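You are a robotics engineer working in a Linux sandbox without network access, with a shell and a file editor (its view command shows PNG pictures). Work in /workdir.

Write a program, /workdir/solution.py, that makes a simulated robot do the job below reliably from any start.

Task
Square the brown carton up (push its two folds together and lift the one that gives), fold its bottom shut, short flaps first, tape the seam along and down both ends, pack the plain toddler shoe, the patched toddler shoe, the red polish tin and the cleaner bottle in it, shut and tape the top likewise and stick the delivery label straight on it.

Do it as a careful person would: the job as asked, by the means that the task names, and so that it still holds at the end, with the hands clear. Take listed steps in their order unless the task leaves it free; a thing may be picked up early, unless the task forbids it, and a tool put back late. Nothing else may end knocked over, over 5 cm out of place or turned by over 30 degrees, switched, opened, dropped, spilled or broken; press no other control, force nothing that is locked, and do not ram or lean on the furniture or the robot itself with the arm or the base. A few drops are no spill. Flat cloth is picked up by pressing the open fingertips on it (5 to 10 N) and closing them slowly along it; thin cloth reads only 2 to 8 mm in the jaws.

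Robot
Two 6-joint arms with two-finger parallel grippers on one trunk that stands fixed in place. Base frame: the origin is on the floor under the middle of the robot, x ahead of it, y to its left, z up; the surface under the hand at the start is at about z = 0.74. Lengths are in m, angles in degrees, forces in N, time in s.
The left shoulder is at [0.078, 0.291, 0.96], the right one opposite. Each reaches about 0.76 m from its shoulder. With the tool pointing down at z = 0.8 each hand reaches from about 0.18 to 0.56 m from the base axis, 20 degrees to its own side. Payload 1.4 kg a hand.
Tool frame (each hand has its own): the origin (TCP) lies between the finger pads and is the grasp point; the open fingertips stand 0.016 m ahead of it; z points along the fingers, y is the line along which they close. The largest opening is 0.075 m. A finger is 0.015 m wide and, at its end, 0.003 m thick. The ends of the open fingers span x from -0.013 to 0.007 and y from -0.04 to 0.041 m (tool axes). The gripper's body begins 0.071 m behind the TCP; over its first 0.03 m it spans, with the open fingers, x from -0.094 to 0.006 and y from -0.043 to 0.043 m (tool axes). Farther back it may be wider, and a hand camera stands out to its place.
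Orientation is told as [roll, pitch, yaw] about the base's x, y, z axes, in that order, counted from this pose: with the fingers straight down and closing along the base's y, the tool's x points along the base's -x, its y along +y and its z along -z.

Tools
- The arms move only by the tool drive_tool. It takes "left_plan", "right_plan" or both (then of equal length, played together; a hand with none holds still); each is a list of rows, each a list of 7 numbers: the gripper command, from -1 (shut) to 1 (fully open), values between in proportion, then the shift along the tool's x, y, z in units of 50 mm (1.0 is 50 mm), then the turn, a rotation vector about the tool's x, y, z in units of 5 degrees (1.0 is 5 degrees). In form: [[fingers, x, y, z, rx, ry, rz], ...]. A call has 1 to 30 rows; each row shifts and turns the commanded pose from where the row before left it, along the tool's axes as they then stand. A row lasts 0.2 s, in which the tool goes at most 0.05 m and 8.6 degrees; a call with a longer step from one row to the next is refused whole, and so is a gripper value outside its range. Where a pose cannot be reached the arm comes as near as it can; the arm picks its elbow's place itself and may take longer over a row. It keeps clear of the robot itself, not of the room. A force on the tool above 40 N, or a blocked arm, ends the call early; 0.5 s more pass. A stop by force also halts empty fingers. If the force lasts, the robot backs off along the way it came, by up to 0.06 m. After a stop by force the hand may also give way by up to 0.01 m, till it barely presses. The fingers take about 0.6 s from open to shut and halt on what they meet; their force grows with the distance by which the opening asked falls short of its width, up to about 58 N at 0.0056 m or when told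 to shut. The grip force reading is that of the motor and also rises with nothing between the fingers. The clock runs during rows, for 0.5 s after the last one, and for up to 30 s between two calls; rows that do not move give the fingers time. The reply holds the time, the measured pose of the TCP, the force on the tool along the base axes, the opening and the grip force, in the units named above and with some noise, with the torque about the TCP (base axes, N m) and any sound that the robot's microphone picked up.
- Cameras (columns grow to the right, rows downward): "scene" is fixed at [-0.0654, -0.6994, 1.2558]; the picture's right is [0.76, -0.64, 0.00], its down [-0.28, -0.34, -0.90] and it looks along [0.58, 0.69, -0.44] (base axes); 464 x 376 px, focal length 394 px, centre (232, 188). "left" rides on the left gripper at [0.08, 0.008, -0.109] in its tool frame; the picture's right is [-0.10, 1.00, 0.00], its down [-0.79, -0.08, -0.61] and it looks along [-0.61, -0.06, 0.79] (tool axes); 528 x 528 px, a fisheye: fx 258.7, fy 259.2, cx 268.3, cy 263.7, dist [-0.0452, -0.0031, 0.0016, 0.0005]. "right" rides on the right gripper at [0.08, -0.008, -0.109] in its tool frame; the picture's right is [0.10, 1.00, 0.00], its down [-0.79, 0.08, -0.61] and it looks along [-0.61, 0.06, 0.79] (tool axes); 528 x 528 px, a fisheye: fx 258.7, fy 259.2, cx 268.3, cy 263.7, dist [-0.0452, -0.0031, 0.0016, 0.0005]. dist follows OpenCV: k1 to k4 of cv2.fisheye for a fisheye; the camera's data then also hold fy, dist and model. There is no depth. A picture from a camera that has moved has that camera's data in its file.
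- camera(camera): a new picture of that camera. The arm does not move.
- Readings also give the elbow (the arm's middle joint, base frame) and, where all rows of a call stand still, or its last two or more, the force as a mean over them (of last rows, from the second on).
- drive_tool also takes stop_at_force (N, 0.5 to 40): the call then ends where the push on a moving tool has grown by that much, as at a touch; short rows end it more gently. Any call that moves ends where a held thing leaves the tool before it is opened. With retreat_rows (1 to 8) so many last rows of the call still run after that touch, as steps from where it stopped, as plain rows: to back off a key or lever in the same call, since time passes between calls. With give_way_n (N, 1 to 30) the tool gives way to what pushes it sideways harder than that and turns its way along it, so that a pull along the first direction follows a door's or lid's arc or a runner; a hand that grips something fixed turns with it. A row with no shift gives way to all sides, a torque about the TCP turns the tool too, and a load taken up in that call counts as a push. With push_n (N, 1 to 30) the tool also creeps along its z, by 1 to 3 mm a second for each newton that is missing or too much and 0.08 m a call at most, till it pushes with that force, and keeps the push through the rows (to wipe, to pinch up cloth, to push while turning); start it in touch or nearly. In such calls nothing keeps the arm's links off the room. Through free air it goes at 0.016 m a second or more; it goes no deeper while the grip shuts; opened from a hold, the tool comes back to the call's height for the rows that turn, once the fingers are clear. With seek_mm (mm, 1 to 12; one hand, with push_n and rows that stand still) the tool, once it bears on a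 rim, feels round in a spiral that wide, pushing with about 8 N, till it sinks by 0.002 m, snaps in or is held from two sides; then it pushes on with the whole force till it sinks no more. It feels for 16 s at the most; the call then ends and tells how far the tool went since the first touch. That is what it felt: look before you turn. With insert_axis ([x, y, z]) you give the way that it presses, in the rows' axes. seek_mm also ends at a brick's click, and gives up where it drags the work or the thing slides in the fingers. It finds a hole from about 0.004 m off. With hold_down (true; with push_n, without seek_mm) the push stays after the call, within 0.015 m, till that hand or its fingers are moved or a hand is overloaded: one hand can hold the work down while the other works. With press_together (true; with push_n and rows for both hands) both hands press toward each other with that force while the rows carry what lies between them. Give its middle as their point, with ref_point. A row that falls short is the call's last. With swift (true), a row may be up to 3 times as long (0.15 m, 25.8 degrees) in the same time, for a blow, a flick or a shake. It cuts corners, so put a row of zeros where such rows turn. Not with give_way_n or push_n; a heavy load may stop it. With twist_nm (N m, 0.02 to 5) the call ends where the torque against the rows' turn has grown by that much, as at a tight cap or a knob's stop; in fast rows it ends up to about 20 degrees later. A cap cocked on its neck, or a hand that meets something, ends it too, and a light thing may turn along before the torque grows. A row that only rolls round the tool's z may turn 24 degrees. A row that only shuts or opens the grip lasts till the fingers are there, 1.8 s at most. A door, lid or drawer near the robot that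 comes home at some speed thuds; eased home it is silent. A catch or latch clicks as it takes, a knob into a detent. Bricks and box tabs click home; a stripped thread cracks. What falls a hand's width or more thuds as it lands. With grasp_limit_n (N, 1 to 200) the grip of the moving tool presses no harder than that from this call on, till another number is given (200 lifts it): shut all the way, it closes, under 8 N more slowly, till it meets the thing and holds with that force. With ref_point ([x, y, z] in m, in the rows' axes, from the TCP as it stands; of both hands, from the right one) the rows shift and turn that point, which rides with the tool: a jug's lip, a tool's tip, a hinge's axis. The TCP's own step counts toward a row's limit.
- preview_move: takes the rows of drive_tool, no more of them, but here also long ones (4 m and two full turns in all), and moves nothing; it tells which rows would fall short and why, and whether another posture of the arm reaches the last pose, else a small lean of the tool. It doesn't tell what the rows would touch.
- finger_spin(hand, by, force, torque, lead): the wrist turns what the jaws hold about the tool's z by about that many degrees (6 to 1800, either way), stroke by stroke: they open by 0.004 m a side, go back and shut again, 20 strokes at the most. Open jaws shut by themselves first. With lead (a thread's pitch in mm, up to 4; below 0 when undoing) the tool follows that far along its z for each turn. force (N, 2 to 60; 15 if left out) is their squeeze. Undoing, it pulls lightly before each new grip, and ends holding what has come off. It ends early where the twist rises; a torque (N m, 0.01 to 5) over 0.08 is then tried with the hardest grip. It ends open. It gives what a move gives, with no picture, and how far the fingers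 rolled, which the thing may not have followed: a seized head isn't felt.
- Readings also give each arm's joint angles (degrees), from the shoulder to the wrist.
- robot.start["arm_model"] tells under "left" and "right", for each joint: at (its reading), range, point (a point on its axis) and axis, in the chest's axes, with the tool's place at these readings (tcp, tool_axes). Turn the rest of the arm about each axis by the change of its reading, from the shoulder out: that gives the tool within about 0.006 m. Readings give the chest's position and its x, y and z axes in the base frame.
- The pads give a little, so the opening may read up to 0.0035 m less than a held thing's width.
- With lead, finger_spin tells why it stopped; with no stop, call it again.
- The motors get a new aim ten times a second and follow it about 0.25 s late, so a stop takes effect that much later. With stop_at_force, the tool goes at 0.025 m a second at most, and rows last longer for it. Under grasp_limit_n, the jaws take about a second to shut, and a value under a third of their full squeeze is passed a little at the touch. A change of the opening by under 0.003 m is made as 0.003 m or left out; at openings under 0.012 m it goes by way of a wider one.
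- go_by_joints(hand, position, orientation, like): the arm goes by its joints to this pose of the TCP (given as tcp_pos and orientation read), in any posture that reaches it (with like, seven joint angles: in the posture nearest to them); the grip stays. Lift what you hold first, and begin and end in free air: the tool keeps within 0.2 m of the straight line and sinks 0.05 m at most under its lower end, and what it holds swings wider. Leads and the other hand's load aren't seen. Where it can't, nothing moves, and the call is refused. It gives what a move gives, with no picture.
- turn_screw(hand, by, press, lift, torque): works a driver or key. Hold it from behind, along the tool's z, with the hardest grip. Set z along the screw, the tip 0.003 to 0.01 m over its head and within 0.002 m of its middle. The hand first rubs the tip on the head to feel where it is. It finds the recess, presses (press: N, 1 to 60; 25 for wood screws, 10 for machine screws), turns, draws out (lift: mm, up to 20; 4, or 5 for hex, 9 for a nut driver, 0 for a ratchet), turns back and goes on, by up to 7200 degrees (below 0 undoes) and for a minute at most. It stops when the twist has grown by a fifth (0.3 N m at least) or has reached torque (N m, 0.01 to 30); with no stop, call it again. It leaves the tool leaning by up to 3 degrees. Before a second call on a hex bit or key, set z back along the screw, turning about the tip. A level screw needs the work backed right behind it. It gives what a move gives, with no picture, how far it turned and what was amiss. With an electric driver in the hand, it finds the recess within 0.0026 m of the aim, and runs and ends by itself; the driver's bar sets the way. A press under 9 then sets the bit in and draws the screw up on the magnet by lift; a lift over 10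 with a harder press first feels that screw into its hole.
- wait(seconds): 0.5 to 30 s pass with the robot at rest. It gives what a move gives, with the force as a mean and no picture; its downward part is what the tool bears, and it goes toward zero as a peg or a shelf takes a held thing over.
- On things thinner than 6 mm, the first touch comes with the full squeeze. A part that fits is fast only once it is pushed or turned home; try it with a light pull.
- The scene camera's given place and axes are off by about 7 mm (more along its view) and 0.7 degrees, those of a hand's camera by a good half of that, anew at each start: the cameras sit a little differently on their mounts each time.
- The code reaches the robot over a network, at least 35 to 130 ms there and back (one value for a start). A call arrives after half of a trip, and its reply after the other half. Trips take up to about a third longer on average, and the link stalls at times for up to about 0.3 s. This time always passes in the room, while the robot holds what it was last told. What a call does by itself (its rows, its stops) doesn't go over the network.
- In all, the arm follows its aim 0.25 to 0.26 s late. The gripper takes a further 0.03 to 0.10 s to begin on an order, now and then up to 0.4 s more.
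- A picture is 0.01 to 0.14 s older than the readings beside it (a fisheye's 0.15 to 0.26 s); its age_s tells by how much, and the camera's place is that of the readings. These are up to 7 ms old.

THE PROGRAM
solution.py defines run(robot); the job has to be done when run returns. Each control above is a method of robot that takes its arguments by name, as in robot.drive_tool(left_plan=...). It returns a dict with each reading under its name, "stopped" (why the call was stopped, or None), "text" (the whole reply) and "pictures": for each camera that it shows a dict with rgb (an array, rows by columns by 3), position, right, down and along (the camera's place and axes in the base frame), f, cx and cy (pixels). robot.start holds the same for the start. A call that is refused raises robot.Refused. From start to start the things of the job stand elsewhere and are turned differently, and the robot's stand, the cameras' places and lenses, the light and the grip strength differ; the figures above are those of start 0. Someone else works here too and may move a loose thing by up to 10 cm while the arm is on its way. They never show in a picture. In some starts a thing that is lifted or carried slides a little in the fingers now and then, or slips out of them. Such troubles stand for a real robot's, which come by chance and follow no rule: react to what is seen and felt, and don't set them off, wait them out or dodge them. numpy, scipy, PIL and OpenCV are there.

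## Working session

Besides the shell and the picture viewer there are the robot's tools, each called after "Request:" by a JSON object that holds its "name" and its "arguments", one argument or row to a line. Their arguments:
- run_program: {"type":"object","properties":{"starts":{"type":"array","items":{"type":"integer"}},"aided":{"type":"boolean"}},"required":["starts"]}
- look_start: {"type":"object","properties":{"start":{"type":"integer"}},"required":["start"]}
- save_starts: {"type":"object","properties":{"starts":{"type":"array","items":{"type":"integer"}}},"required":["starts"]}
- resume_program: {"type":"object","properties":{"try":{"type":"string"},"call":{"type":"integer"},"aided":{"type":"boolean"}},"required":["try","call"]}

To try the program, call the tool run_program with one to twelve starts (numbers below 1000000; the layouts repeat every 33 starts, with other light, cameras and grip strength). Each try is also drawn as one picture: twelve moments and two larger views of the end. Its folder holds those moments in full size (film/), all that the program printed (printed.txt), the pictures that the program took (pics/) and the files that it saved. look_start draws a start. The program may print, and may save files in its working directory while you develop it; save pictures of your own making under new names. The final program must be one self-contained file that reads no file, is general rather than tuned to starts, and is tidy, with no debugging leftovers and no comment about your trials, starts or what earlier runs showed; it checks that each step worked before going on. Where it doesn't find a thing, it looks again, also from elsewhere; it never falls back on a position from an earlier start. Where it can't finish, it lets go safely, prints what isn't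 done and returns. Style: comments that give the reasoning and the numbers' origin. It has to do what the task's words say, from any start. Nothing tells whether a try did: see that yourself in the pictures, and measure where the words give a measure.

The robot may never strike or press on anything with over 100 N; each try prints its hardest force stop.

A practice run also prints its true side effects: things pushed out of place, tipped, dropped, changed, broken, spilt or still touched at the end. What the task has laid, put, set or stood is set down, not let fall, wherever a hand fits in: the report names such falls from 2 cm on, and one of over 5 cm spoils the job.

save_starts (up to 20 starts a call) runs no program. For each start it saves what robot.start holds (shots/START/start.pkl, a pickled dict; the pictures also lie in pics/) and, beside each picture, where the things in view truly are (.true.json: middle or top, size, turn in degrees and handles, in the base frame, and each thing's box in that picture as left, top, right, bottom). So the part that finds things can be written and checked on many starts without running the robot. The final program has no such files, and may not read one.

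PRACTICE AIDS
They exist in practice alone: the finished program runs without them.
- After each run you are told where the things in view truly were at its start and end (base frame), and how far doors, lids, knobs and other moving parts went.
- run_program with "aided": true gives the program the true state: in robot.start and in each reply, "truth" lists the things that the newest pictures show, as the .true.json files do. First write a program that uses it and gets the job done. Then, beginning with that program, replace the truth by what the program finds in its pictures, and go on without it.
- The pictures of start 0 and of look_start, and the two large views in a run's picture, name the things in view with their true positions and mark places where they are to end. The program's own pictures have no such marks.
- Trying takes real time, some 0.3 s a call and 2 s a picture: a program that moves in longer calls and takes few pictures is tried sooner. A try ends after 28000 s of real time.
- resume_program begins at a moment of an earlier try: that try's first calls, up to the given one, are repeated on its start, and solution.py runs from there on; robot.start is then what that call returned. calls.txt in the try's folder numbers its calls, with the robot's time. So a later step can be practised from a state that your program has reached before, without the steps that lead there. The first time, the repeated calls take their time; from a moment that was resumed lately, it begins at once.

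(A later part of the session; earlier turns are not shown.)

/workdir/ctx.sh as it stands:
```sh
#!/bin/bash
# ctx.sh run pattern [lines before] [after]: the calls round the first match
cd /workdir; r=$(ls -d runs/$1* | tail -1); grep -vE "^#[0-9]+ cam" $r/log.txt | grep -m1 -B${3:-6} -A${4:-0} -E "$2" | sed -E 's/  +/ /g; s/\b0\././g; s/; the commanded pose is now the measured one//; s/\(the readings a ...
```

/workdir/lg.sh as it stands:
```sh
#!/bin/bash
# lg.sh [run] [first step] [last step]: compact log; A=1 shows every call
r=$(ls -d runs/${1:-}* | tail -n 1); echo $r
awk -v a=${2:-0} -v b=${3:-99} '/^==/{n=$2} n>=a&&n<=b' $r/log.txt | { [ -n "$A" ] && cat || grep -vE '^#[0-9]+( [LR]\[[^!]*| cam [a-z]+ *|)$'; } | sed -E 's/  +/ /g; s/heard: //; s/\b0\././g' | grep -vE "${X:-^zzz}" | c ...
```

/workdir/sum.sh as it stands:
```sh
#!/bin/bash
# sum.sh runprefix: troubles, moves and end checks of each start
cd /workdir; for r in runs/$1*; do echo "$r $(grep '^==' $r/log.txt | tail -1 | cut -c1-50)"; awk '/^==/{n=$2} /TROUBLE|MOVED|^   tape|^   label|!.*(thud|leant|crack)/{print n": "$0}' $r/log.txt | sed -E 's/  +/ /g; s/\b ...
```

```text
truly, at the end (base frame, m): brown carton middle [0.507, -0.044, 0.797], turned -47.0 degrees; delivery label middle [0.407, -0.129, 0.855], turned -138.0 degrees; brown carton back top flap middle [0.408, -0.129, 0.853], turned to 90.2 degrees (shut 90.0, open 0.0); brown carton right top flap middle [0.497, -0.158, 0.846], turned to 93.6 degrees (shut 90.0, open 0.0); brown carton back wall middle [0.376, -0.159, 0.797], turned to 88.0 degrees (shut 90.0, open 0.0); brown carton front top flap middle [0.475, -0.074, 0.853], turned to 90.3 degrees (shut 90.0, open 0.0); brown carton right wall middle [0.525, -0.19, 0.797],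 turned to 92.0 degrees (shut 90.0, open 0.0)
truly, parts that move: brown carton left wall turns from 90 (shut) to 0 (open) degrees: 2 at the start, 2 to 135 on the way, 92 at the end; brown carton front bottom flap turns from 90 (shut) to 0 (open) degrees: 0 at the start, -1.8 to 90.3 on the way, 90.1 at the end; brown carton left bottom flap turns from 90 (shut) to 0 (open) degrees: 0 at the start, 0 to 151.5 on the way, 89.9 at the end; brown carton back wall turns from 90 (shut) to 0 (open) degrees: 178 at the start, 45 to 178 on the way, 88 at the end; brown carton back bottom flap turns from 90 (shut) to 0 (open) degrees: 0 at the start, -9.5 to 90.3 on the way, 90.2 at the end; brown carton front top flap turns from 90 (shut) to 0 (open) degrees: 0 at the start, -11.8 to 90.3 on the way, 90.3 at the end; brown carton left top flap turns from 90 (shut) to 0 (open) degrees: 0 at the start, 0 to 144.5 on the way, 90 at the end; brown carton right wall turns from 90 (shut) to 0 (open) degrees: 2 at the start, 2 to 135 on the way, 92 at the end
Trying to stand it bottom up: a move was stopped: a row fell short

start 13: the program ran to its end; ended at 1368 s after 778 calls; force stops 0; side effects: none; picture: runs/101_start13/film.png
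truly, at the start (base frame, m): brown carton middle [0.405, -0.21, 0.742], turned -74.0 degrees; plain toddler shoe middle [0.334, 0.185, 0.761], turned 31.0 degrees; brown carton inside top [0.357, -0.224, 0.828], turned -74.0 degrees; patched toddler shoe middle [0.286, 0.026, 0.761], turned 81.0 degrees; red polish tin middle [0.417, -0.013, 0.752], turned -92.0 degrees; cleaner bottle middle [0.495, 0.037, 0.784], turned -173.0 degrees; delivery label middle [0.499, 0.145, 0.815], turned -74.0 degrees; brown carton left bottom flap middle [0.304, -0.202, 0.749], turned to 0.0 degrees (shut 90.0, open 0.0); brown carton front bottom flap middle [0.31, -0.237, 0.742], turned to 0.0 degrees (shut 90.0, open 0.0); brown carton left wall middle [0.396, -0.176, 0.749], turned to 2.0 degrees (shut 90.0, open 0.0); brown carton left top flap middle [0.487, -0.151, 0.749], turned to 0.0 degrees (shut 90.0, open 0.0); brown carton front top flap middle [0.5, -0.184, 0.742], turned to 0.0 degrees (shut 90.0, open 0.0); brown carton back bottom flap middle [0.355, -0.4, 0.752], turned to 0.0 degrees (shut 90.0, open 0.0); label feeder middle [0.524, 0.152, 0.777], turned -74.0 degrees; brown carton back wall middle [0.451, -0.374, 0.752], turned to 178.0 degrees (shut 90.0, open 0.0); brown carton right bottom flap middle [0.369, -0.433, 0.745], turned to -0.0 degrees (shut 90.0, open 0.0)
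truly, at the end (base frame, m): brown carton middle [0.492, -0.055, 0.797], turned -50.0 degrees; delivery label middle [0.39, -0.137, 0.855], turned -140.0 degrees; brown carton back top flap middle [0.388, -0.135, 0.853], turned to 90.2 degrees (shut 90.0, open 0.0); brown carton right top flap middle [0.475, -0.168, 0.848], turned to 91.7 degrees (shut 90.0, open 0.0); brown carton back wall middle [0.355, -0.162, 0.797], turned to 88.0 degrees (shut 90.0, open 0.0); brown carton right wall middle [0.502, -0.202, 0.797], turned to 92.0 degrees (shut 90.0, open 0.0); brown carton front top flap middle [0.459, -0.083, 0.853], turned to 90.2 degrees (shut 90.0, open 0.0)
truly, parts that move: brown carton left bottom flap turns from 90 (shut) to 0 (open) degrees: 0 at the start, 0 to 155.3 on the way, 89.9 at the end; brown carton front bottom flap turns from 90 (shut) to 0 (open) degrees: 0 at the start, -2.4 to 90.3 on the way, 90.1 at the end; brown carton left wall turns from 90 (shut) to 0 (open) degrees: 2 at the start, 2 to 135 on the way, 92 at the end; brown carton left top flap turns from 90 (shut) to 0 (open) degrees: 0 at the start, 0 to 144.7 on the way, 90 at the end; brown carton front top flap turns from 90 (shut) to 0 (open) degrees: 0 at the start, -10.5 to 90.3 on the way, 90.2 at the end; brown carton back bottom flap turns from 90 (shut) to 0 (open) degrees: 0 at the start, -10.1 to 90.3 on the way, 90 at the end; brown carton back wall turns from 90 (shut) to 0 (open) degrees: 178 at the start, 45 to 178 on the way, 88 at the end; brown carton right bottom flap turns from 90 (shut) to 0 (open) degrees: -0 at the start, -0 to 145.8 on the way, 89.8 at the end

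start 18: the program ran to its end; ended at 1261 s after 702 calls; force stops 0; side effects: none; picture: runs/101_start18/film.png
truly, at the start (base frame, m): plain toddler shoe middle [0.353, 0.265, 0.761], turned -72.0 degrees; brown carton inside top [0.356, -0.065, 0.828], turned -109.0 degrees; patched toddler shoe middle [0.306, 0.121, 0.761], turned 101.0 degrees; red polish tin middle [0.634, -0.025, 0.752], turned -35.0 degrees; cleaner bottle middle [0.467, 0.374, 0.784], turned -106.0 degrees; delivery label middle [0.528, 0.2, 0.815], turned -84.0 degrees; brown carton left bottom flap middle [0.325, -0.017, 0.749], turned to 0.0 degrees (shut 90.0, open 0.0); brown carton front bottom flap middle [0.31, -0.049, 0.742], turned to 0.0 degrees (shut 90.0, open 0.0); brown carton back bottom flap middle [0.255, -0.21, 0.752], turned to 0.0 degrees (shut 90.0, open 0.0); brown carton left wall middle [0.415, -0.048, 0.749], turned to 2.0 degrees (shut 90.0, open 0.0); brown carton right bottom flap middle [0.247, -0.245, 0.745], turned to -0.0 degrees (shut 90.0, open 0.0); brown carton back wall middle [0.348, -0.242, 0.752], turned to 178.0 degrees (shut 90.0, open 0.0); brown carton right wall middle [0.337, -0.275, 0.745], turned to 2.0 degrees (shut 90.0, open 0.0); brown carton left top flap middle [0.505, -0.079, 0.749], turned to 0.0 degrees (shut 90.0, open 0.0); label feeder middle [0.554, 0.203, 0.777], turned -84.0 degrees; brown carton front top flap middle [0.497, -0.113, 0.742], turned to 0.0 degrees (shut 90.0, open 0.0)
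truly, at the end (base frame, m): brown carton middle [0.501, -0.051, 0.797], turned -48.0 degrees; delivery label middle [0.402, -0.134, 0.855], turned -138.0 degrees; brown carton back top flap middle [0.4, -0.134, 0.853], turned to 90.2 degrees (shut 90.0, open 0.0); brown carton right top flap middle [0.489, -0.164, 0.848], turned to 91.4 degrees (shut 90.0, open 0.0); brown carton back wall middle [0.368, -0.163, 0.797], turned to 87.9 degrees (shut 90.0, open 0.0); brown carton front top flap middle [0.469, -0.08, 0.853], turned to 90.3 degrees (shut 90.0, open 0.0); brown carton right wall middle [0.516, -0.198, 0.797], turned to 92.1 degrees (shut 90.0, open 0.0); label feeder middle [0.554, 0.203, 0.777], turned -84.0 degrees
truly, parts that move: brown carton left bottom flap turns from 90 (shut) to 0 (open) degrees: 0 at the start, 0 to 152.1 on the way, 89.9 at the end; brown carton front bottom flap turns from 90 (shut) to 0 (open) degrees: 0 at the start, -1.8 to 90.3 on the way, 90 at the end; brown carton back bottom flap turns from 90 (shut) to 0 (open) degrees: 0 at the start, -10.2 to 90.3 on the way, 90 at the end; brown carton left wall turns from 90 (shut) to 0 (open) degrees: 2 at the start, 2 to 135 on the way, 92.1 at the end; brown carton right bottom flap turns from 90 (shut) to 0 (open) degrees: -0 at the start, -0 to 145.1 on the way, 89.8 at the end; brown carton back wall turns from 90 (shut) to 0 (open) degrees: 178 at the start, 45 to 178 on the way, 87.9 at the end; brown carton right wall turns from 90 (shut) to 0 (open) degrees: 2 at the start, 2 to 135 on the way, 92.1 at the end; brown carton left top flap turns from 90 (shut) to 0 (open) degrees: 0 at the start, 0 to 145.1 on the way, 90 at the end

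start 19: the program ran to its end; ended at 1226 s after 688 calls; force stops 0; side effects: none; picture: runs/101_start19/film.png
truly, at the start (base frame, m): brown carton middle [0.379, -0.086, 0.742], turned -111.0 degrees; plain toddler shoe middle [0.267, 0.332, 0.761], turned 79.0 degrees; brown carton inside top [0.332, -0.068, 0.828], turned -111.0 degrees; patched toddler shoe middle [0.261, 0.137, 0.761], turned 74.0 degrees; red polish tin middle [0.422, 0.126, 0.752], turned -95.0 degrees; cleaner bottle middle [0.611, 0.121, 0.784], turned -178.0 degrees; delivery label middle [0.408, 0.26, 0.815], turned -75.0 degrees; label feeder middle [0.433, 0.266, 0.777], turned -75.0 degrees; brown carton front bottom flap middle [0.287, -0.05, 0.742], turned to 0.0 degrees (shut 90.0, open 0.0); brown carton left bottom flap middle [0.303, -0.019, 0.749], turned to 0.0 degrees (shut 90.0, open 0.0); brown carton back bottom flap middle [0.225, -0.208, 0.752], turned to 0.0 degrees (shut 90.0, open 0.0); brown carton left wall middle [0.391, -0.053, 0.749], turned to 2.0 degrees (shut 90.0, open 0.0); brown carton back wall middle [0.317, -0.244, 0.752], turned to 178.0 degrees (shut 90.0, open 0.0); brown carton right bottom flap middle [0.216, -0.242, 0.745], turned to -0.0 degrees (shut 90.0, open 0.0); brown carton right wall middle [0.304, -0.277, 0.745], turned to 2.0 degrees (shut 90.0, open 0.0); brown carton left top flap middle [0.48, -0.088, 0.749], turned to 0.0 degrees (shut 90.0, open 0.0)
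truly, at the end (base frame, m): brown carton middle [0.495, -0.056, 0.797], turned -49.0 degrees; delivery label middle [0.391, -0.137, 0.855], turned -142.0 degrees; brown carton back top flap middle [0.393, -0.137, 0.853], turned to 90.2 degrees (shut 90.0, open 0.0); brown carton right top flap middle [0.481, -0.169, 0.848], turned to 91.0 degrees (shut 90.0, open 0.0); label feeder middle [0.433, 0.266, 0.777], turned -76.0 degrees; brown carton back wall middle [0.36, -0.166, 0.797], turned to 87.9 degrees (shut 90.0, open 0.0); brown carton right wall middle [0.508, -0.203, 0.797], turned to 92.1 degrees (shut 90.0, open 0.0); brown carton front top flap middle [0.463, -0.085, 0.853], turned to 90.2 degrees (shut 90.0, open 0.0)
truly, parts that move: brown carton front bottom flap turns from 90 (shut) to 0 (open) degrees: 0 at the start, -2.1 to 90.3 on the way, 90.2 at the end; brown carton left bottom flap turns from 90 (shut) to 0 (open) degrees: 0 at the start, 0 to 153 on the way, 89.9 at the end; brown carton back bottom flap turns from 90 (shut) to 0 (open) degrees: 0 at the start, -11.1 to 90.3 on the way, 90 at the end; brown carton left wall turns from 90 (shut) to 0 (open) degrees: 2 at the start, 2 to 135 on the way, 92.1 at the end; brown carton back wall turns from 90 (shut) to 0 (open) degrees: 178 at the start, 45 to 178 on the way, 87.9 at the end; brown carton right bottom flap turns from 90 (shut) to 0 (open) degrees: -0 at the start, -0 to 146.5 on the way, 89.8 at the end; brown carton right wall turns from 90 (shut) to 0 (open) degrees: 2 at the start, 2 to 135 on the way, 92.1 at the end; brown carton left top flap turns from 90 (shut) to 0 (open) degrees: 0 at the start, 0 to 145.8 on the way, 90 at the end

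start 20: the program ran to its end; ended at 1335 s after 765 calls; force stops 0; side effects: none; picture: runs/101_start20/film.png
truly, at the start (base frame, m): plain toddler shoe middle [0.344, 0.202, 0.761], turned 176.0 degrees; brown carton inside top [0.41, -0.165, 0.828], turned -90.0 degrees; patched toddler shoe middle [0.37, 0.062, 0.761], turned -80.0 degrees; red polish tin middle [0.525, 0.018, 0.752], turned -90.0 degrees; cleaner bottle middle [0.641, -0.007, 0.784], turned -172.0 degrees; delivery label middle [0.565, 0.135, 0.815], turned -90.0 degrees; brown carton left bottom flap middle [0.365, -0.13, 0.749], turned to 0.0 degrees (shut 90.0, open 0.0); brown carton front bottom flap middle [0.361, -0.165, 0.742], turned to 0.0 degrees (shut 90.0, open 0.0); brown carton left wall middle [0.46, -0.13, 0.749], turned to 2.0 degrees (shut 90.0, open 0.0); brown carton back bottom flap middle [0.361, -0.335, 0.752], turned to 0.0 degrees (shut 90.0, open 0.0); brown carton right bottom flap middle [0.365, -0.37, 0.745], turned to -0.0 degrees (shut 90.0, open 0.0); brown carton back wall middle [0.46, -0.335, 0.752], turned to 178.0 degrees (shut 90.0, open 0.0); brown carton left top flap middle [0.555, -0.13, 0.749], turned to 0.0 degrees (shut 90.0, open 0.0); brown carton front top flap middle [0.559, -0.165, 0.742], turned to 0.0 degrees (shut 90.0, open 0.0); label feeder middle [0.591, 0.135, 0.777], turned -90.0 degrees; brown carton right wall middle [0.46, -0.37, 0.745], turned to 2.0 degrees (shut 90.0, open 0.0)
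truly, at the end (base frame, m): brown carton middle [0.5, -0.054, 0.797], turned -49.0 degrees; plain toddler shoe middle [0.451, -0.05, 0.768], turned 42.0 degrees; delivery label middle [0.394, -0.131, 0.855], turned -140.0 degrees; brown carton back top flap middle [0.398, -0.136, 0.853], turned to 90.2 degrees (shut 90.0, open 0.0); brown carton right top flap middle [0.486, -0.167, 0.848], turned to 91.7 degrees (shut 90.0, open 0.0); brown carton back wall middle [0.366, -0.164, 0.797], turned to 87.9 degrees (shut 90.0, open 0.0); brown carton right wall middle [0.514, -0.201, 0.797], turned to 92.1 degrees (shut 90.0, open 0.0); brown carton front top flap middle [0.468, -0.083, 0.853], turned to 90.3 degrees (shut 90.0, open 0.0); brown carton left top flap middle [0.38, -0.051, 0.849], turned to 90.0 degrees (shut 90.0, open 0.0)
truly, parts that move: brown carton left bottom flap turns from 90 (shut) to 0 (open) degrees: 0 at the start, 0 to 152 on the way, 89.7 at the end; brown carton front bottom flap turns from 90 (shut) to 0 (open) degrees: 0 at the start, -2.4 to 90.3 on the way, 90.1 at the end; brown carton left wall turns from 90 (shut) to 0 (open) degrees: 2 at the start, 2 to 135 on the way, 92.1 at the end; brown carton back bottom flap turns from 90 (shut) to 0 (open) degrees: 0 at the start, -10.3 to 90.3 on the way, 90.2 at the end; brown carton right bottom flap turns from 90 (shut) to 0 (open) degrees: -0 at the start, -0 to 147.7 on the way, 89.8 at the end; brown carton back wall turns from 90 (shut) to 0 (open) degrees: 178 at the start, 45 to 178 on the way, 87.9 at the end; brown carton left top flap turns from 90 (shut) to 0 (open) degrees: 0 at the start, 0 to 144.9 on the way, 90 at the end; brown carton front top flap turns from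 90 (shut) to 0 (open) degrees: 0 at the start, -10.9 to 90.3 on the way, 90.3 at the end

start 21: the program ran to its end; ended at 843 s after 577 calls; force stops 0; side effects: none; picture: runs/101_start21/film.png
truly, at the start (base frame, m): brown carton middle [0.485, -0.061, 0.742], turned -77.0 degrees; plain toddler shoe middle [0.532, 0.259, 0.761], turned 151.0 degrees; brown carton inside top [0.437, -0.072, 0.828], turned -77.0 degrees; patched toddler shoe middle [0.43, 0.127, 0.761], turned -94.0 degrees; red polish tin middle [0.561, 0.135, 0.752], turned -93.0 degrees; cleaner bottle middle [0.704, 0.004, 0.784], turned 91.0 degrees; delivery label middle [0.696, 0.203, 0.815], turned -66.0 degrees; brown carton front bottom flap middle [0.389, -0.084, 0.742], turned to 0.0 degrees (shut 90.0, open 0.0); brown carton left bottom flap middle [0.385, -0.049, 0.749], turned to 0.0 degrees (shut 90.0, open 0.0); brown carton back bottom flap middle [0.429, -0.249, 0.752], turned to 0.0 degrees (shut 90.0, open 0.0); brown carton left wall middle [0.477, -0.026, 0.749], turned to 2.0 degrees (shut 90.0, open 0.0); brown carton right bottom flap middle [0.441, -0.282, 0.745], turned to -0.0 degrees (shut 90.0, open 0.0); brown carton back wall middle [0.525, -0.226, 0.752], turned to 178.0 degrees (shut 90.0, open 0.0); brown carton right wall middle [0.533, -0.26, 0.745], turned to 2.0 degrees (shut 90.0, open 0.0); brown carton left top flap middle [0.569, -0.004, 0.749], turned to 0.0 degrees (shut 90.0, open 0.0); brown carton front top flap middle [0.581, -0.038, 0.742], turned to 0.0 degrees (shut 90.0, open 0.0)
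truly, at the end (base frame, m): brown carton middle [0.379, -0.107, 0.881], turned -60.0 degrees; plain toddler shoe middle [0.532, 0.259, 0.761], turned 151.0 degrees; brown carton inside top [0.454, -0.063, 0.931], turned -60.0 degrees; cleaner bottle middle [0.704, 0.004, 0.784], turned 91.0 degrees; delivery label middle [0.696, 0.203, 0.815], turned -66.0 degrees; brown carton front bottom flap middle [0.409, -0.09, 0.963], turned to 53.3 degrees (shut 90.0, open 0.0); brown carton right bottom flap middle [0.491, -0.13, 0.934], turned to 88.8 degrees (shut 90.0, open 0.0); brown carton right wall middle [0.514, -0.166, 0.881], turned to 91.7 degrees (shut 90.0, open 0.0); brown carton left bottom flap middle [0.414, 0.008, 0.929], turned to 95.7 degrees (shut 90.0, open 0.0); brown carton back bottom flap middle [0.499, -0.031, 0.967], turned to 46.9 degrees (shut 90.0, open 0.0)
truly, parts that move: brown carton front bottom flap turns from 90 (shut) to 0 (open) degrees: 0 at the start, -3.2 to 90.3 on the way, 53.3 at the end; brown carton left bottom flap turns from 90 (shut) to 0 (open) degrees: 0 at the start, 0 to 157 on the way, 95.7 at the end; brown carton back bottom flap turns from 90 (shut) to 0 (open) degrees: 0 at the start, -10 to 90.3 on the way, 46.9 at the end; brown carton left wall turns from 90 (shut) to 0 (open) degrees: 2 at the start, 2 to 135 on the way, 91.7 at the end; brown carton right bottom flap turns from 90 (shut) to 0 (open) degrees: -0 at the start, -0 to 142.4 on the way, 88.8 at the end; brown carton back wall turns from 90 (shut) to 0 (open) degrees: 178 at the start, 45 to 178 on the way, 88.3 at the end; brown carton right wall turns from 90 (shut) to 0 (open) degrees: 2 at the start, 2 to 135 on the way, 91.7 at the end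; brown carton left top flap turns from 90 (shut) to 0 (open) degrees: 0 at the start, 0 to 0.2 on the way, 0.2 at the end
Trying to tape the bottom: a move was stopped: stopped in row 30 (right hand): the held thing left the tool; the commanded pose is now the measured one
Trying to tape the bottom: the gun is not to be seen
Trying to tape the bottom: the right hand cannot reach [ 0.54  -0.765  0.829]
Not done: tape the bottom; tip the carton over; stand it upright; pack the plain shoe; pack the patched shoe; pack the tin; pack the bottle; bring the carton between the hands; fold the short top flaps; set it straight again; fold the long top flaps; tape the top; stick the label on; see that the label lies straight
Trying to put the tape gun back: the gun is not to be seen
Trying to put the tape gun back: the gun is not to be seen
Trying to put the tape gun back: the gun is not to be seen
Not done: put the tape gun back

start 22: the program ran to its end; ended at 1423 s after 817 calls; force stops 0; side effects: none; picture: runs/101_start22/film.png
truly, at the start (base frame, m): plain toddler shoe middle [0.293, 0.207, 0.761], turned -66.0 degrees; brown carton inside top [0.398, -0.168, 0.828], turned -106.0 degrees; patched toddler shoe middle [0.386, 0.037, 0.761], turned -93.0 degrees; red polish tin middle [0.594, 0.015, 0.752], turned 3.0 degrees; cleaner bottle middle [0.518, 0.252, 0.784], turned 129.0 degrees; delivery label middle [0.57, 0.137, 0.815], turned -91.0 degrees; brown carton left bottom flap middle [0.365, -0.122, 0.749], turned to 0.0 degrees (shut 90.0, open 0.0); brown carton front bottom flap middle [0.351, -0.155, 0.742], turned to 0.0 degrees (shut 90.0, open 0.0); brown carton back bottom flap middle [0.304, -0.318, 0.752], turned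 to 0.0 degrees (shut 90.0, open 0.0); brown carton left wall middle [0.456, -0.149, 0.749], turned to 2.0 degrees (shut 90.0, open 0.0); brown carton right bottom flap middle [0.298, -0.353, 0.745], turned to -0.0 degrees (shut 90.0, open 0.0); brown carton back wall middle [0.399, -0.345, 0.752], turned to 178.0 degrees (shut 90.0, open 0.0); brown carton right wall middle [0.389, -0.379, 0.745], turned to 2.0 degrees (shut 90.0, open 0.0); brown carton left top flap middle [0.547, -0.175, 0.749], turned to 0.0 degrees (shut 90.0, open 0.0); brown carton front top flap middle [0.541, -0.21, 0.742], turned to 0.0 degrees (shut 90.0, open 0.0); brown carton back top flap middle [0.493, -0.373, 0.752], turned to 0.0 degrees (shut 90.0, open 0.0)
truly, at the end (base frame, m): brown carton middle [0.501, -0.061, 0.797], turned -49.0 degrees; delivery label middle [0.4, -0.14, 0.855], turned -139.0 degrees; brown carton back top flap middle [0.397, -0.141, 0.853], turned to 90.2 degrees (shut 90.0, open 0.0); brown carton right top flap middle [0.485, -0.173, 0.847], turned to 92.8 degrees (shut 90.0, open 0.0); brown carton back wall middle [0.365, -0.169, 0.797], turned to 87.9 degrees (shut 90.0, open 0.0); brown carton right wall middle [0.512, -0.207, 0.797], turned to 92.1 degrees (shut 90.0, open 0.0); brown carton front top flap middle [0.468, -0.089, 0.853], turned to 90.2 degrees (shut 90.0, open 0.0)
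truly, parts that move: brown carton left bottom flap turns from 90 (shut) to 0 (open) degrees: 0 at the start, 0 to 154.4 on the way, 90 at the end; brown carton front bottom flap turns from 90 (shut) to 0 (open) degrees: 0 at the start, -1.9 to 90.3 on the way, 90.2 at the end; brown carton back bottom flap turns from 90 (shut) to 0 (open) degrees: 0 at the start, -10.1 to 90.4 on the way, 90 at the end; brown carton left wall turns from 90 (shut) to 0 (open) degrees: 2 at the start, 2 to 135 on the way, 92.1 at the end; brown carton right bottom flap turns from 90 (shut) to 0 (open) degrees: -0 at the start, -0 to 148.2 on the way, 89.8 at the end; brown carton back wall turns from 90 (shut) to 0 (open) degrees: 178 at the start, 45 to 178 on the way, 87.9 at the end; brown carton right wall turns from 90 (shut) to 0 (open) degrees: 2 at the start, 2 to 135 on the way, 92.1 at the end; brown carton left top flap turns from 90 (shut) to 0 (open) degrees: 0 at the start, 0 to 144.7 on the way, 90 at the end
Trying to slide the flat carton into reach: the flat carton does not follow the fingers
Trying to slide the flat carton into reach: the flat carton does not follow the fingers

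start 23: the program ran to its end; ended at 1356 s after 754 calls; force stops 0; side effects: none; picture: runs/101_start23/film.png
truly, at the start (base frame, m): plain toddler shoe middle [0.36, 0.184, 0.761], turned -121.0 degrees; brown carton inside top [0.36, -0.165, 0.828], turned -90.0 degrees; patched toddler shoe middle [0.335, 0.024, 0.761], turned -91.0 degrees; red polish tin middle [0.501, 0.014, 0.752], turned 118.0 degrees; cleaner bottle middle [0.586, -0.053, 0.784], turned -37.0 degrees; delivery label middle [0.515, 0.135, 0.815], turned -90.0 degrees; brown carton left bottom flap middle [0.315, -0.13, 0.749], turned to 0.0 degrees (shut 90.0, open 0.0); brown carton front bottom flap middle [0.311, -0.165, 0.742], turned to 0.0 degrees (shut 90.0, open 0.0); brown carton left wall middle [0.41, -0.13, 0.749], turned to 2.0 degrees (shut 90.0, open 0.0); brown carton back bottom flap middle [0.311, -0.335, 0.752], turned to 0.0 degrees (shut 90.0, open 0.0); brown carton back wall middle [0.41, -0.335, 0.752], turned to 178.0 degrees (shut 90.0, open 0.0); brown carton right bottom flap middle [0.315, -0.37, 0.745], turned to -0.0 degrees (shut 90.0, open 0.0); brown carton left top flap middle [0.505, -0.13, 0.749], turned to 0.0 degrees (shut 90.0, open 0.0); brown carton front top flap middle [0.509, -0.165, 0.742], turned to 0.0 degrees (shut 90.0, open 0.0); brown carton right wall middle [0.41, -0.37, 0.745], turned to 2.0 degrees (shut 90.0, open 0.0); label feeder middle [0.541, 0.135, 0.777], turned -90.0 degrees
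truly, at the end (base frame, m): brown carton middle [0.483, -0.057, 0.797], turned -51.0 degrees; delivery label middle [0.377, -0.133, 0.855], turned -141.0 degrees; brown carton back top flap middle [0.378, -0.135, 0.853], turned to 90.2 degrees (shut 90.0, open 0.0); brown carton right top flap middle [0.464, -0.17, 0.848], turned to 91.8 degrees (shut 90.0, open 0.0); brown carton back wall middle [0.344, -0.162, 0.797], turned to 87.9 degrees (shut 90.0, open 0.0); brown carton right wall middle [0.49, -0.204, 0.797], turned to 92.1 degrees (shut 90.0, open 0.0); brown carton front top flap middle [0.449, -0.085, 0.853], turned to 90.3 degrees (shut 90.0, open 0.0)
truly, parts that move: brown carton left bottom flap turns from 90 (shut) to 0 (open) degrees: 0 at the start, 0 to 93.8 on the way, 89.9 at the end; brown carton front bottom flap turns from 90 (shut) to 0 (open) degrees: 0 at the start, -2.1 to 90.3 on the way, 90.1 at the end; brown carton left wall turns from 90 (shut) to 0 (open) degrees: 2 at the start, 2 to 135 on the way, 92.1 at the end; brown carton back bottom flap turns from 90 (shut) to 0 (open) degrees: 0 at the start, -10.3 to 90.3 on the way, 90 at the end; brown carton back wall turns from 90 (shut) to 0 (open) degrees: 178 at the start, 45 to 178 on the way, 87.9 at the end; brown carton right bottom flap turns from 90 (shut) to 0 (open) degrees: -0 at the start, -0 to 144.9 on the way, 89.8 at the end; brown carton left top flap turns from 90 (shut) to 0 (open) degrees: 0 at the start, 0 to 145.1 on the way, 90 at the end; brown carton front top flap turns from 90 (shut) to 0 (open) degrees: 0 at the start, -11.1 to 90.3 on the way, 90.3 at the end

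start 24: the program ran to its end; ended at 472 s after 263 calls; force stops 0; side effects: none; picture: runs/101_start24/film.png
truly, at the start (base frame, m): brown carton middle [0.363, -0.149, 0.742], turned -90.0 degrees; plain toddler shoe middle [0.257, 0.205, 0.761], turned -22.0 degrees; brown carton inside top [0.313, -0.149, 0.828], turned -90.0 degrees; patched toddler shoe middle [0.367, 0.192, 0.761], turned 11.0 degrees; red polish tin middle [0.448, 0.038, 0.752], turned 34.0 degrees; cleaner bottle middle [0.606, 0.052, 0.784], turned -81.0 degrees; delivery label middle [0.515, 0.185, 0.815], turned -90.0 degrees; brown carton left bottom flap middle [0.268, -0.114, 0.749], turned to 0.0 degrees (shut 90.0, open 0.0); brown carton front bottom flap middle [0.264, -0.149, 0.742], turned to 0.0 degrees (shut 90.0, open 0.0); brown carton left wall middle [0.363, -0.114, 0.749], turned to 2.0 degrees (shut 90.0, open 0.0); brown carton left top flap middle [0.458, -0.114, 0.749], turned to 0.0 degrees (shut 90.0, open 0.0); brown carton back bottom flap middle [0.264, -0.319, 0.752], turned to 0.0 degrees (shut 90.0, open 0.0); brown carton front top flap middle [0.462, -0.149, 0.742], turned to 0.0 degrees (shut 90.0, open 0.0); brown carton back wall middle [0.363, -0.319, 0.752], turned to 178.0 degrees (shut 90.0, open 0.0); brown carton right bottom flap middle [0.268, -0.354, 0.745], turned to -0.0 degrees (shut 90.0, open 0.0); brown carton right wall middle [0.363, -0.354, 0.745], turned to 2.0 degrees (shut 90.0, open 0.0)
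truly, at the end (base frame, m): brown carton middle [0.421, -0.195, 0.746], turned -101.0 degrees; plain toddler shoe middle [0.257, 0.205, 0.761], turned -22.0 degrees; brown carton inside top [0.372, -0.189, 0.833], turned -101.0 degrees; patched toddler shoe middle [0.367, 0.192, 0.761], turned 11.0 degrees; red polish tin middle [0.296, 0.062, 0.752], turned -12.0 degrees; cleaner bottle middle [0.606, 0.052, 0.784], turned -81.0 degrees; delivery label middle [0.515, 0.185, 0.815], turned -90.0 degrees; brown carton back wall middle [0.39, -0.362, 0.75], turned to 178.0 degrees (shut 90.0, open 0.0); brown carton back bottom flap middle [0.293, -0.344, 0.75], turned to 0.0 degrees (shut 90.0, open 0.0); brown carton right wall middle [0.383, -0.397, 0.742], turned to 2.0 degrees (shut 90.0, open 0.0); brown carton right bottom flap middle [0.29, -0.379, 0.742], turned to 0.0 degrees (shut 90.0, open 0.0); brown carton back top flap middle [0.487, -0.381, 0.75], turned to 0.4 degrees (shut 90.0, open 0.0)
truly, parts that move: brown carton left bottom flap turns from 90 (shut) to 0 (open) degrees: 0 at the start, 0 to 0 on the way, 0 at the end; brown carton front bottom flap turns from 90 (shut) to 0 (open) degrees: 0 at the start, 0 to 0 on the way, 0 at the end; brown carton left wall turns from 90 (shut) to 0 (open) degrees: 2 at the start, 2 to 2 on the way, 2 at the end; brown carton left top flap turns from 90 (shut) to 0 (open) degrees: 0 at the start, 0 to 0 on the way, 0 at the end; brown carton back bottom flap turns from 90 (shut) to 0 (open) degrees: 0 at the start, 0 to 0 on the way, 0 at the end; brown carton front top flap turns from 90 (shut) to 0 (open) degrees: 0 at the start, 0 to 0 on the way, 0 at the end; brown carton back wall turns from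 90 (shut) to 0 (open) degrees: 178 at the start, 178 to 178 on the way, 178 at the end; brown carton right bottom flap turns from 90 (shut) to 0 (open) degrees: -0 at the start, -0 to -0 on the way, 0 at the end
Trying to slide the flat carton into reach: the flat carton does not follow the fingers
Trying to slide the flat carton into reach: the flat carton does not follow the fingers
Trying to slide the flat carton into reach: the flat carton does not follow the fingers
Not done: slide the flat carton into reach; square the carton up; stand it bottom up; fold the short bottom flaps; bring it between the hands; fold the long bottom flaps; tape the bottom; tip the carton over; stand it upright; pack the plain shoe; pack the patched shoe; pack the tin; pack the bottle; bring the carton between the hands; fold the short top flaps; set it straight again; fold the long top flaps; tape the top; stick the label on; see that the label lies straight

start 25: the program ran to its end; ended at 1356 s after 755 calls; force stops 0; side effects: none; picture: runs/101_start25/film.png
truly, at the start (base frame, m): brown carton middle [0.353, -0.082, 0.742], turned -95.0 degrees; plain toddler shoe middle [0.324, 0.304, 0.761], turned -122.0 degrees; brown carton inside top [0.304, -0.078, 0.828], turned -95.0 degrees; patched toddler shoe middle [0.328, 0.138, 0.761], turned -92.0 degrees; red polish tin middle [0.461, 0.143, 0.752], turned 175.0 degrees; cleaner bottle middle [0.54, 0.049, 0.784], turned 71.0 degrees; delivery label middle [0.471, 0.285, 0.815], turned -88.0 degrees; brown carton left bottom flap middle [0.262, -0.039, 0.749], turned to 0.0 degrees (shut 90.0, open 0.0); brown carton front bottom flap middle [0.255, -0.074, 0.742], turned to 0.0 degrees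 (shut 90.0, open 0.0); brown carton left wall middle [0.356, -0.047, 0.749], turned to 2.0 degrees (shut 90.0, open 0.0); brown carton back bottom flap middle [0.24, -0.243, 0.752], turned to 0.0 degrees (shut 90.0, open 0.0); brown carton back wall middle [0.338, -0.251, 0.752], turned to 178.0 degrees (shut 90.0, open 0.0); brown carton right bottom flap middle [0.241, -0.278, 0.745], turned to -0.0 degrees (shut 90.0, open 0.0); brown carton left top flap middle [0.451, -0.056, 0.749], turned to 0.0 degrees (shut 90.0, open 0.0); brown carton front top flap middle [0.452, -0.091, 0.742], turned to 0.0 degrees (shut 90.0, open 0.0); brown carton right wall middle [0.335, -0.287, 0.745], turned to 2.0 degrees (shut 90.0, open 0.0)
truly, at the end (base frame, m): brown carton middle [0.493, -0.044, 0.797], turned -49.0 degrees; delivery label middle [0.391, -0.124, 0.855], turned -140.0 degrees; brown carton back top flap middle [0.39, -0.125, 0.853], turned to 90.2 degrees (shut 90.0, open 0.0); brown carton right top flap middle [0.478, -0.157, 0.848], turned to 91.6 degrees (shut 90.0, open 0.0); label feeder middle [0.497, 0.286, 0.777], turned -88.0 degrees; red tape gun middle [0.36, -0.487, 0.769], turned 15.0 degrees; brown carton back wall middle [0.358, -0.154, 0.797], turned to 88.0 degrees (shut 90.0, open 0.0); brown carton right wall middle [0.505, -0.191, 0.797], turned to 92.0 degrees (shut 90.0, open 0.0); brown carton front top flap middle [0.46, -0.072, 0.853], turned to 90.2 degrees (shut 90.0, open 0.0)
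truly, parts that move: brown carton left bottom flap turns from 90 (shut) to 0 (open) degrees: 0 at the start, 0 to 93.5 on the way, 89.9 at the end; brown carton front bottom flap turns from 90 (shut) to 0 (open) degrees: 0 at the start, -2.1 to 90.3 on the way, 90.1 at the end; brown carton left wall turns from 90 (shut) to 0 (open) degrees: 2 at the start, 2 to 135 on the way, 92 at the end; brown carton back bottom flap turns from 90 (shut) to 0 (open) degrees: 0 at the start, -10.6 to 90.3 on the way, 90 at the end; brown carton back wall turns from 90 (shut) to 0 (open) degrees: 178 at the start, 45 to 178 on the way, 88 at the end; brown carton right bottom flap turns from 90 (shut) to 0 (open) degrees: -0 at the start, -0 to 147.7 on the way, 89.8 at the end; brown carton left top flap turns from 90 (shut) to 0 (open) degrees: 0 at the start, 0 to 144.7 on the way, 90 at the end; brown carton front top flap turns from 90 (shut) to 0 (open) degrees: 0 at the start, -11.2 to 90.3 on the way, 90.2 at the end
Trying to put the tape gun aside: a move was stopped: stopped in row 4 (right hand): the held thing left the tool; the commanded pose is now the measured one
```

```bash
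cd /workdir; W=140 ./sum.sh 101 | grep -v "^2[12]:  *label" | cut -c1-150; grep -h "   seen" runs/101*/log.txt | awk '{n=$2; q=$NF; a[n]=a[n]" "substr(q,3)} END{for(k in a) print k,a[k]}'
```

```text
runs/101_start12 == 24 take the hands away  call 758 t1394 cpu51
5: TROUBLE a move was stopped: a row fell short | _play < move < travel < stand_up
9: tape 4 11 {'rip': 17, 'snap': 1} True
20: tape 4 11 {'rip': 17, 'snap': 1} True
runs/101_start13 == 24 take the hands away  call 777 t1365 cpu49
9: tape 4 11 {'rip': 17, 'snap': 1} True
20: tape 4 11 {'rip': 17, 'snap': 1} True 
runs/101_start18 == 24 take the hands away  call 701 t1258 cpu46
9: tape 4 11 {'rip': 17, 'snap': 1} True
20: tape 4 11 {'rip': 17, 'snap': 1} True
runs/101_start19 == 24 take the hands away  call 687 t1224 cpu57
9: tape 4 11 {'rip': 17, 'snap': 1} True
13: MOVED patched toddler shoe [55. 33. .] tilt 0
20: tape 4 11 {'rip': 17, 'snap': 1} True 
runs/101_start20 == 24 take the hands away  call 764 t1332 cpu51
9: tape 4 11 {'rip': 17, 'snap': 1} True
14: MOVED red polish tin [35. 90. .] tilt 0
20: tape 4 11 {'rip': 17, 'snap': 1} True 
runs/101_start21 == 24 take the hands away  call 576 t840 cpu79
9: #249 !heard: thud !stopped in row 30 (right hand): the held thing left the tool
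9: TROUBLE a move was stopped: stopped in row 30 (right hand): the held thing left the tool | _play < move < travel < tape
9: TROUBLE the gun is not to be seen | locate < take < tape
9: TROUBLE the right hand cannot reach [ .54 -.765 .829] | travel < take < tape
23: TROUBLE the gun is not to be seen | locate < take < carry < put_gun_back
23: TROUBLE the gun is not to be seen | locate < take < carry < put_gun_back
23: TROUBLE the gun is not to be seen | locate < take < carry < put_gun_back
runs/101_start22 == 24 take the hands away  call 816 t1420 cpu48
3: TROUBLE the flat carton does not follow the fingers | slide_flat
3: TROUBLE the flat carton does not follow the fingers | slide_flat
9: tape 4 11 {'rip': 17, 'snap': 1} True
20: tape 4 11 {'rip': 17, 'snap': 1} True 
runs/101_start23 == 24 take the hands away  call 753 t1353 cpu49
9: tape 4 12 {'rip': 18, 'snap': 1} True
20: tape 4 11 {'rip': 17, 'snap': 1} True
runs/101_start24 == 24 take the hands away  call 262 t469 cpu29
3: TROUBLE the flat carton does not follow the fingers | slide_flat
3: TROUBLE the flat carton does not follow the fingers | slide_flat
3: TROUBLE the flat carton does not follow the fingers | slide_flat
runs/101_start25 == 24 take the hands away  call 754 t1353 cpu50
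1: MOVED red tape gun [ -2. -10. .] tilt 0
1: TROUBLE a move was stopped: stopped in row 4 (right hand): the held thing left the tool | _play < move < take < carry < put_gun_aside
9: tape 4 11 {'rip': 17, 'snap': 1} True
20: tape 4 11 {'rip': 17, 'snap': 1} True
runs/101_start3 == 24 take the hands away  call 473 t736 cpu65
9: TROUBLE a move was stopped: stopped in row 4 (right hand): the held thing left the tool | _play < move < roll < tape
8: TROUBLE the left hand cannot reach [ .559 -.017 1.011] | travel < approach < fold_long
8: TROUBLE the left hand cannot reach [ .579 -.012 1.011] | travel < approach < fold_long
8: TROUBLE the left hand cannot reach [ .585 -.016 1.011] | travel < approach < fold_long
23: TROUBLE the gun is not to be seen | locate < take < carry < put_gun_back
23: TROUBLE the gun is not to be seen | locate < take < carry < put_gun_back
23: TROUBLE the gun is not to be seen | locate < take < carry < put_gun_back
runs/101_start9 == 24 take the hands away  call 569 t899 cpu45
9: TROUBLE a move was stopped: stopped in row 4 (right hand): the held thing left the tool | _play < move < take < tape
9: tape 4 11 {'rip': 17, 'snap': 1} True
14: TROUBLE a move was stopped: stopped in row 1 (left hand): the arm was blocked (hand on something outside) | _play < move < settle < take
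14: TROUBLE a move was stopped: stopped in row 3 (left hand): the arm was blocked (hand on something outside) | _play < move < travel < take
14: TROUBLE a move was stopped: stopped in row 6 (left hand): the force on the tool passed its limit at 47 N (the readings are from after th
tin  .70 .61 .53 .57 .69 .71 .62 .63
plain  .57 .56 .56 .57 .57 .57 .58 .57 .57
patched  .49 .50 .50 .52 .50 .52 .51 .51 .50
bottle  .93 .97 .00 .91 .92 .97 .93 .96
```

```bash
cd /workdir; for s in 3 9 21 25; do W=200 ./ctx.sh 101_start$s "left the tool" 4 0; done; for s in 3 21; do grep -E "search gun|MOVED" runs/101_start$s/log.txt | cut -c1-90 | sed -n 4,12p; done
```

```text
#251 R[424,-116,1100] F[8,-2,-6] o22 e[9,-14,-9]
#252 R[340,-34,1099] F[6,-10,-1] o22 e[20,-42,-1]
#253 R[323,-15,1095] F[4,-11,0] o23 e[20,-42,-3]
 R [90, -2] (48, 1, 8) -> [48, 41, -3] {}
#254 R[292,37,1095] F[0,-1,0] o0 e[1,-4,-1] !stopped in row 4 (right hand): the held thing left the tool

#230 R[341,-663,834] F[-4,6,0] o60 e[-2,2,2]
 search gun .321 -.678 44 off -5 6 0 q0.87
#233 R[346,-663,775] F[-2,3,1] o60 e[-1,0,3]
#234 R[346,-663,774] F[-4,4,1] o22 e[-1,0,3]
#235 R[349,-658,817] F[0,0,0] o0 e[-2,0,-3] !stopped in row 4 (right hand): the held thing left the tool

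 search gun .321 -.701 24 off 5 3 -1 q0.85
#246 R[352,-684,773] F[0,0,1] o60 e[0,1,2]
#247 R[353,-684,773] F[-2,4,3] o22 e[1,1,2]
#248 R[353,-682,810] F[0,-1,-6] o22 e[-5,0,-9]
#249 R[638,-390,1045] F[1,0,1] o0 e[0,-2,-4] !heard: thud !stopped in row 30 (right hand): the held thing left the tool

 search gun .269 -.534 18 off -3 -5 0 q0.94
#65 R[271,-535,775] F[-1,1,0] o60 e[0,0,1]
#66 R[271,-535,774] F[0,0,3] o22 e[0,0,0]
 MOVED red tape gun [ -2. -10. .] tilt 0
#67 R[274,-535,818] F[-1,0,-2] o0 e[-1,0,-1] !stopped in row 4 (right hand): the held thing left the tool

   search gun 0.281 -0.661 35 off 15 5 1 q0.74
   search gun 0.282 -0.659 35 off 16 7 1 q0.86
   search gun 0.405 0.353 50 off 280 273 -180 q0.00
   search gun 0.331 0.167 15 q0.08
   search gun 0.328 0.170 12 q0.07
   search gun 0.326 0.165 3 q0.15
   search gun 0.326 0.165 3 q0.15
   search gun 0.326 0.165 3 q0.15
   search gun 0.326 0.165 3 q0.15
   search gun 0.322 -0.703 24 off 6 1 -1 q0.76
   search gun 0.321 -0.701 24 off 5 3 -1 q0.85
   search gun 0.686 -0.397 -8 off -53 70 -142 tilt 90 q0.35
   search gun 0.765 -0.435 60 off 26 32 -75 tilt 90 q0.08
   search gun 0.768 -0.437 51 q0.08
   search gun 0.762 -0.431 58 off 23 36 -77 tilt 90 q0.06
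   search gun 0.534 -0.740 275 off -205 -273 140 tilt 90 q0.54
   search gun 0.698 -0.404 -8 off -41 63 -142 tilt 90 q0.25
   search gun 0.689 -0.383 5 off -50 84 -130 tilt 90 q0.29
```

```bash
cd /workdir; A=1 W=130 X="cam (left|right)" ./lg.sh 101_start3 9 9 | sed -n 2,48p
```

```text
== 9 tape the bottom call 224 t380 cpu29
#225 R[357,-558,867] F[1,-1,1] o0 e[-3,0,1]
 search gun .281 -.661 35 off 15 5 1 q0.74
#228 R[357,-558,866] F[0,0,0] o60 e[-3,0,0]
#229 R[300,-639,834] F[0,0,2] o60 e[-2,0,3]
#230 R[300,-640,830] F[-1,1,1] o60 e[-2,-1,2]
 search gun .282 -.659 35 off 16 7 1 q0.86
#233 R[300,-638,771] F[0,1,2] o60 e[-3,-1,3]
#234 R[300,-638,771] F[-1,2,2] o22 e[-3,-1,3]
#235 R[302,-635,812] F[-2,2,-5] o22 e[-5,-2,-4]
#236 R[617,-363,1036] F[6,-2,-4] o22 e[-5,0,-19]
#237 R[593,-297,1062] F[7,-2,-5] o22 e[-4,1,-17]
#238 R[595,-298,1067] F[-6,2,-6] o22 e[-4,1,-16]
#239 L[386,-83,951] F[1,-2,17] o62 e[36,-40,41]
#240 R[572,-272,1066] F[4,-3,-5] o22 e[2,-5,-12]
 R [-132, -50] (102, 2.5) -> [-129, 1, -51] {}
#241 R[571,-270,1065] F[8,-6,-4] o22 e[14,-17,-4]
 R [-129, -50] (102, 7) -> [-122, 0, -50] {}
#242 R[571,-270,1090] F[4,-4,-7] o22 e[15,-17,-7]
 R [-129, -24] (102, 7, -1) -> [-121, 1, -24] {}
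#243 R[571,-270,1097] F[2,-3,-6] o22 e[11,-14,-9]
 R [-129, -18] (102, 5.5, -1) -> [-122, 0, -17] {}
#244 R[570,-268,1106] F[2,-2,-3] o22 e[9,-12,-4]
 R [-129, -13] (102, 5.5, -1) -> [-114, -2, -6] {}
#245 R[560,-258,1106] F[-3,0,-6] o22 e[0,-1,-9]
 R [-129, -8] (102, 5.5, -1) -> [-87, 8, 1] {}
#246 R[517,-211,1124] F[3,-2,2] o22 e[0,0,2]
 R [-84, 1] (92, 1, 9) -> [-79, 3, -2] {}
#247 cam scene babf=90 batf=4 frbf=90 lebf=93 lew=92 ribf=90
wall [-5, 96, 141] y180 t90
#248 L[399,-101,986] F[-1,0,0] o62 e[2,-3,2]
#249 L[398,-100,987] F[1,-2,1] o0 e[1,-3,3]
#250 L[430,-20,970] F[1,-2,26] o0 e[1,-24,50]
#251 R[424,-116,1100] F[8,-2,-6] o22 e[9,-14,-9]
#252 R[340,-34,1099] F[6,-10,-1] o22 e[20,-42,-1]
#253 R[323,-15,1095] F[4,-11,0] o23 e[20,-42,-3]
 R [90, -2] (48, 1, 8) -> [48, 41, -3] {}
#254 R[292,37,1095] F[0,-1,0] o0 e[1,-4,-1] !stopped in row 4 (right hand): the held thing left the tool; the commanded pose is no
TROUBLE a move was stopped: stopped in row 4 (right hand): the held thing left the tool; the commanded pose is now the measured on
#255 cam scene babf=66 frbf=53 frtf=5 lebf=93 lew=91 ribf=89
#258 L[401,-19,989] F[-1,2,6] o19 e[-4,-1,10] !left hand out of reach, approached as far as the arm can: row 1 (row 1: the arm can
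#259 R[292,37,1095] F[0,0,0] o0 e[0,0,0]
#260 R[292,37,1095] F[-1,0,0] o20 e[0,0,0]
#261 L[409,0,993] F[-1,-2,-1] o20 e[4,2,-21]
#262 R[278,26,1123] F[1,0,-2] o20 e[0,1,0]
#263
#264 L[374,294,1183] F[0,0,-2] o20 e[2,-1,3]
```

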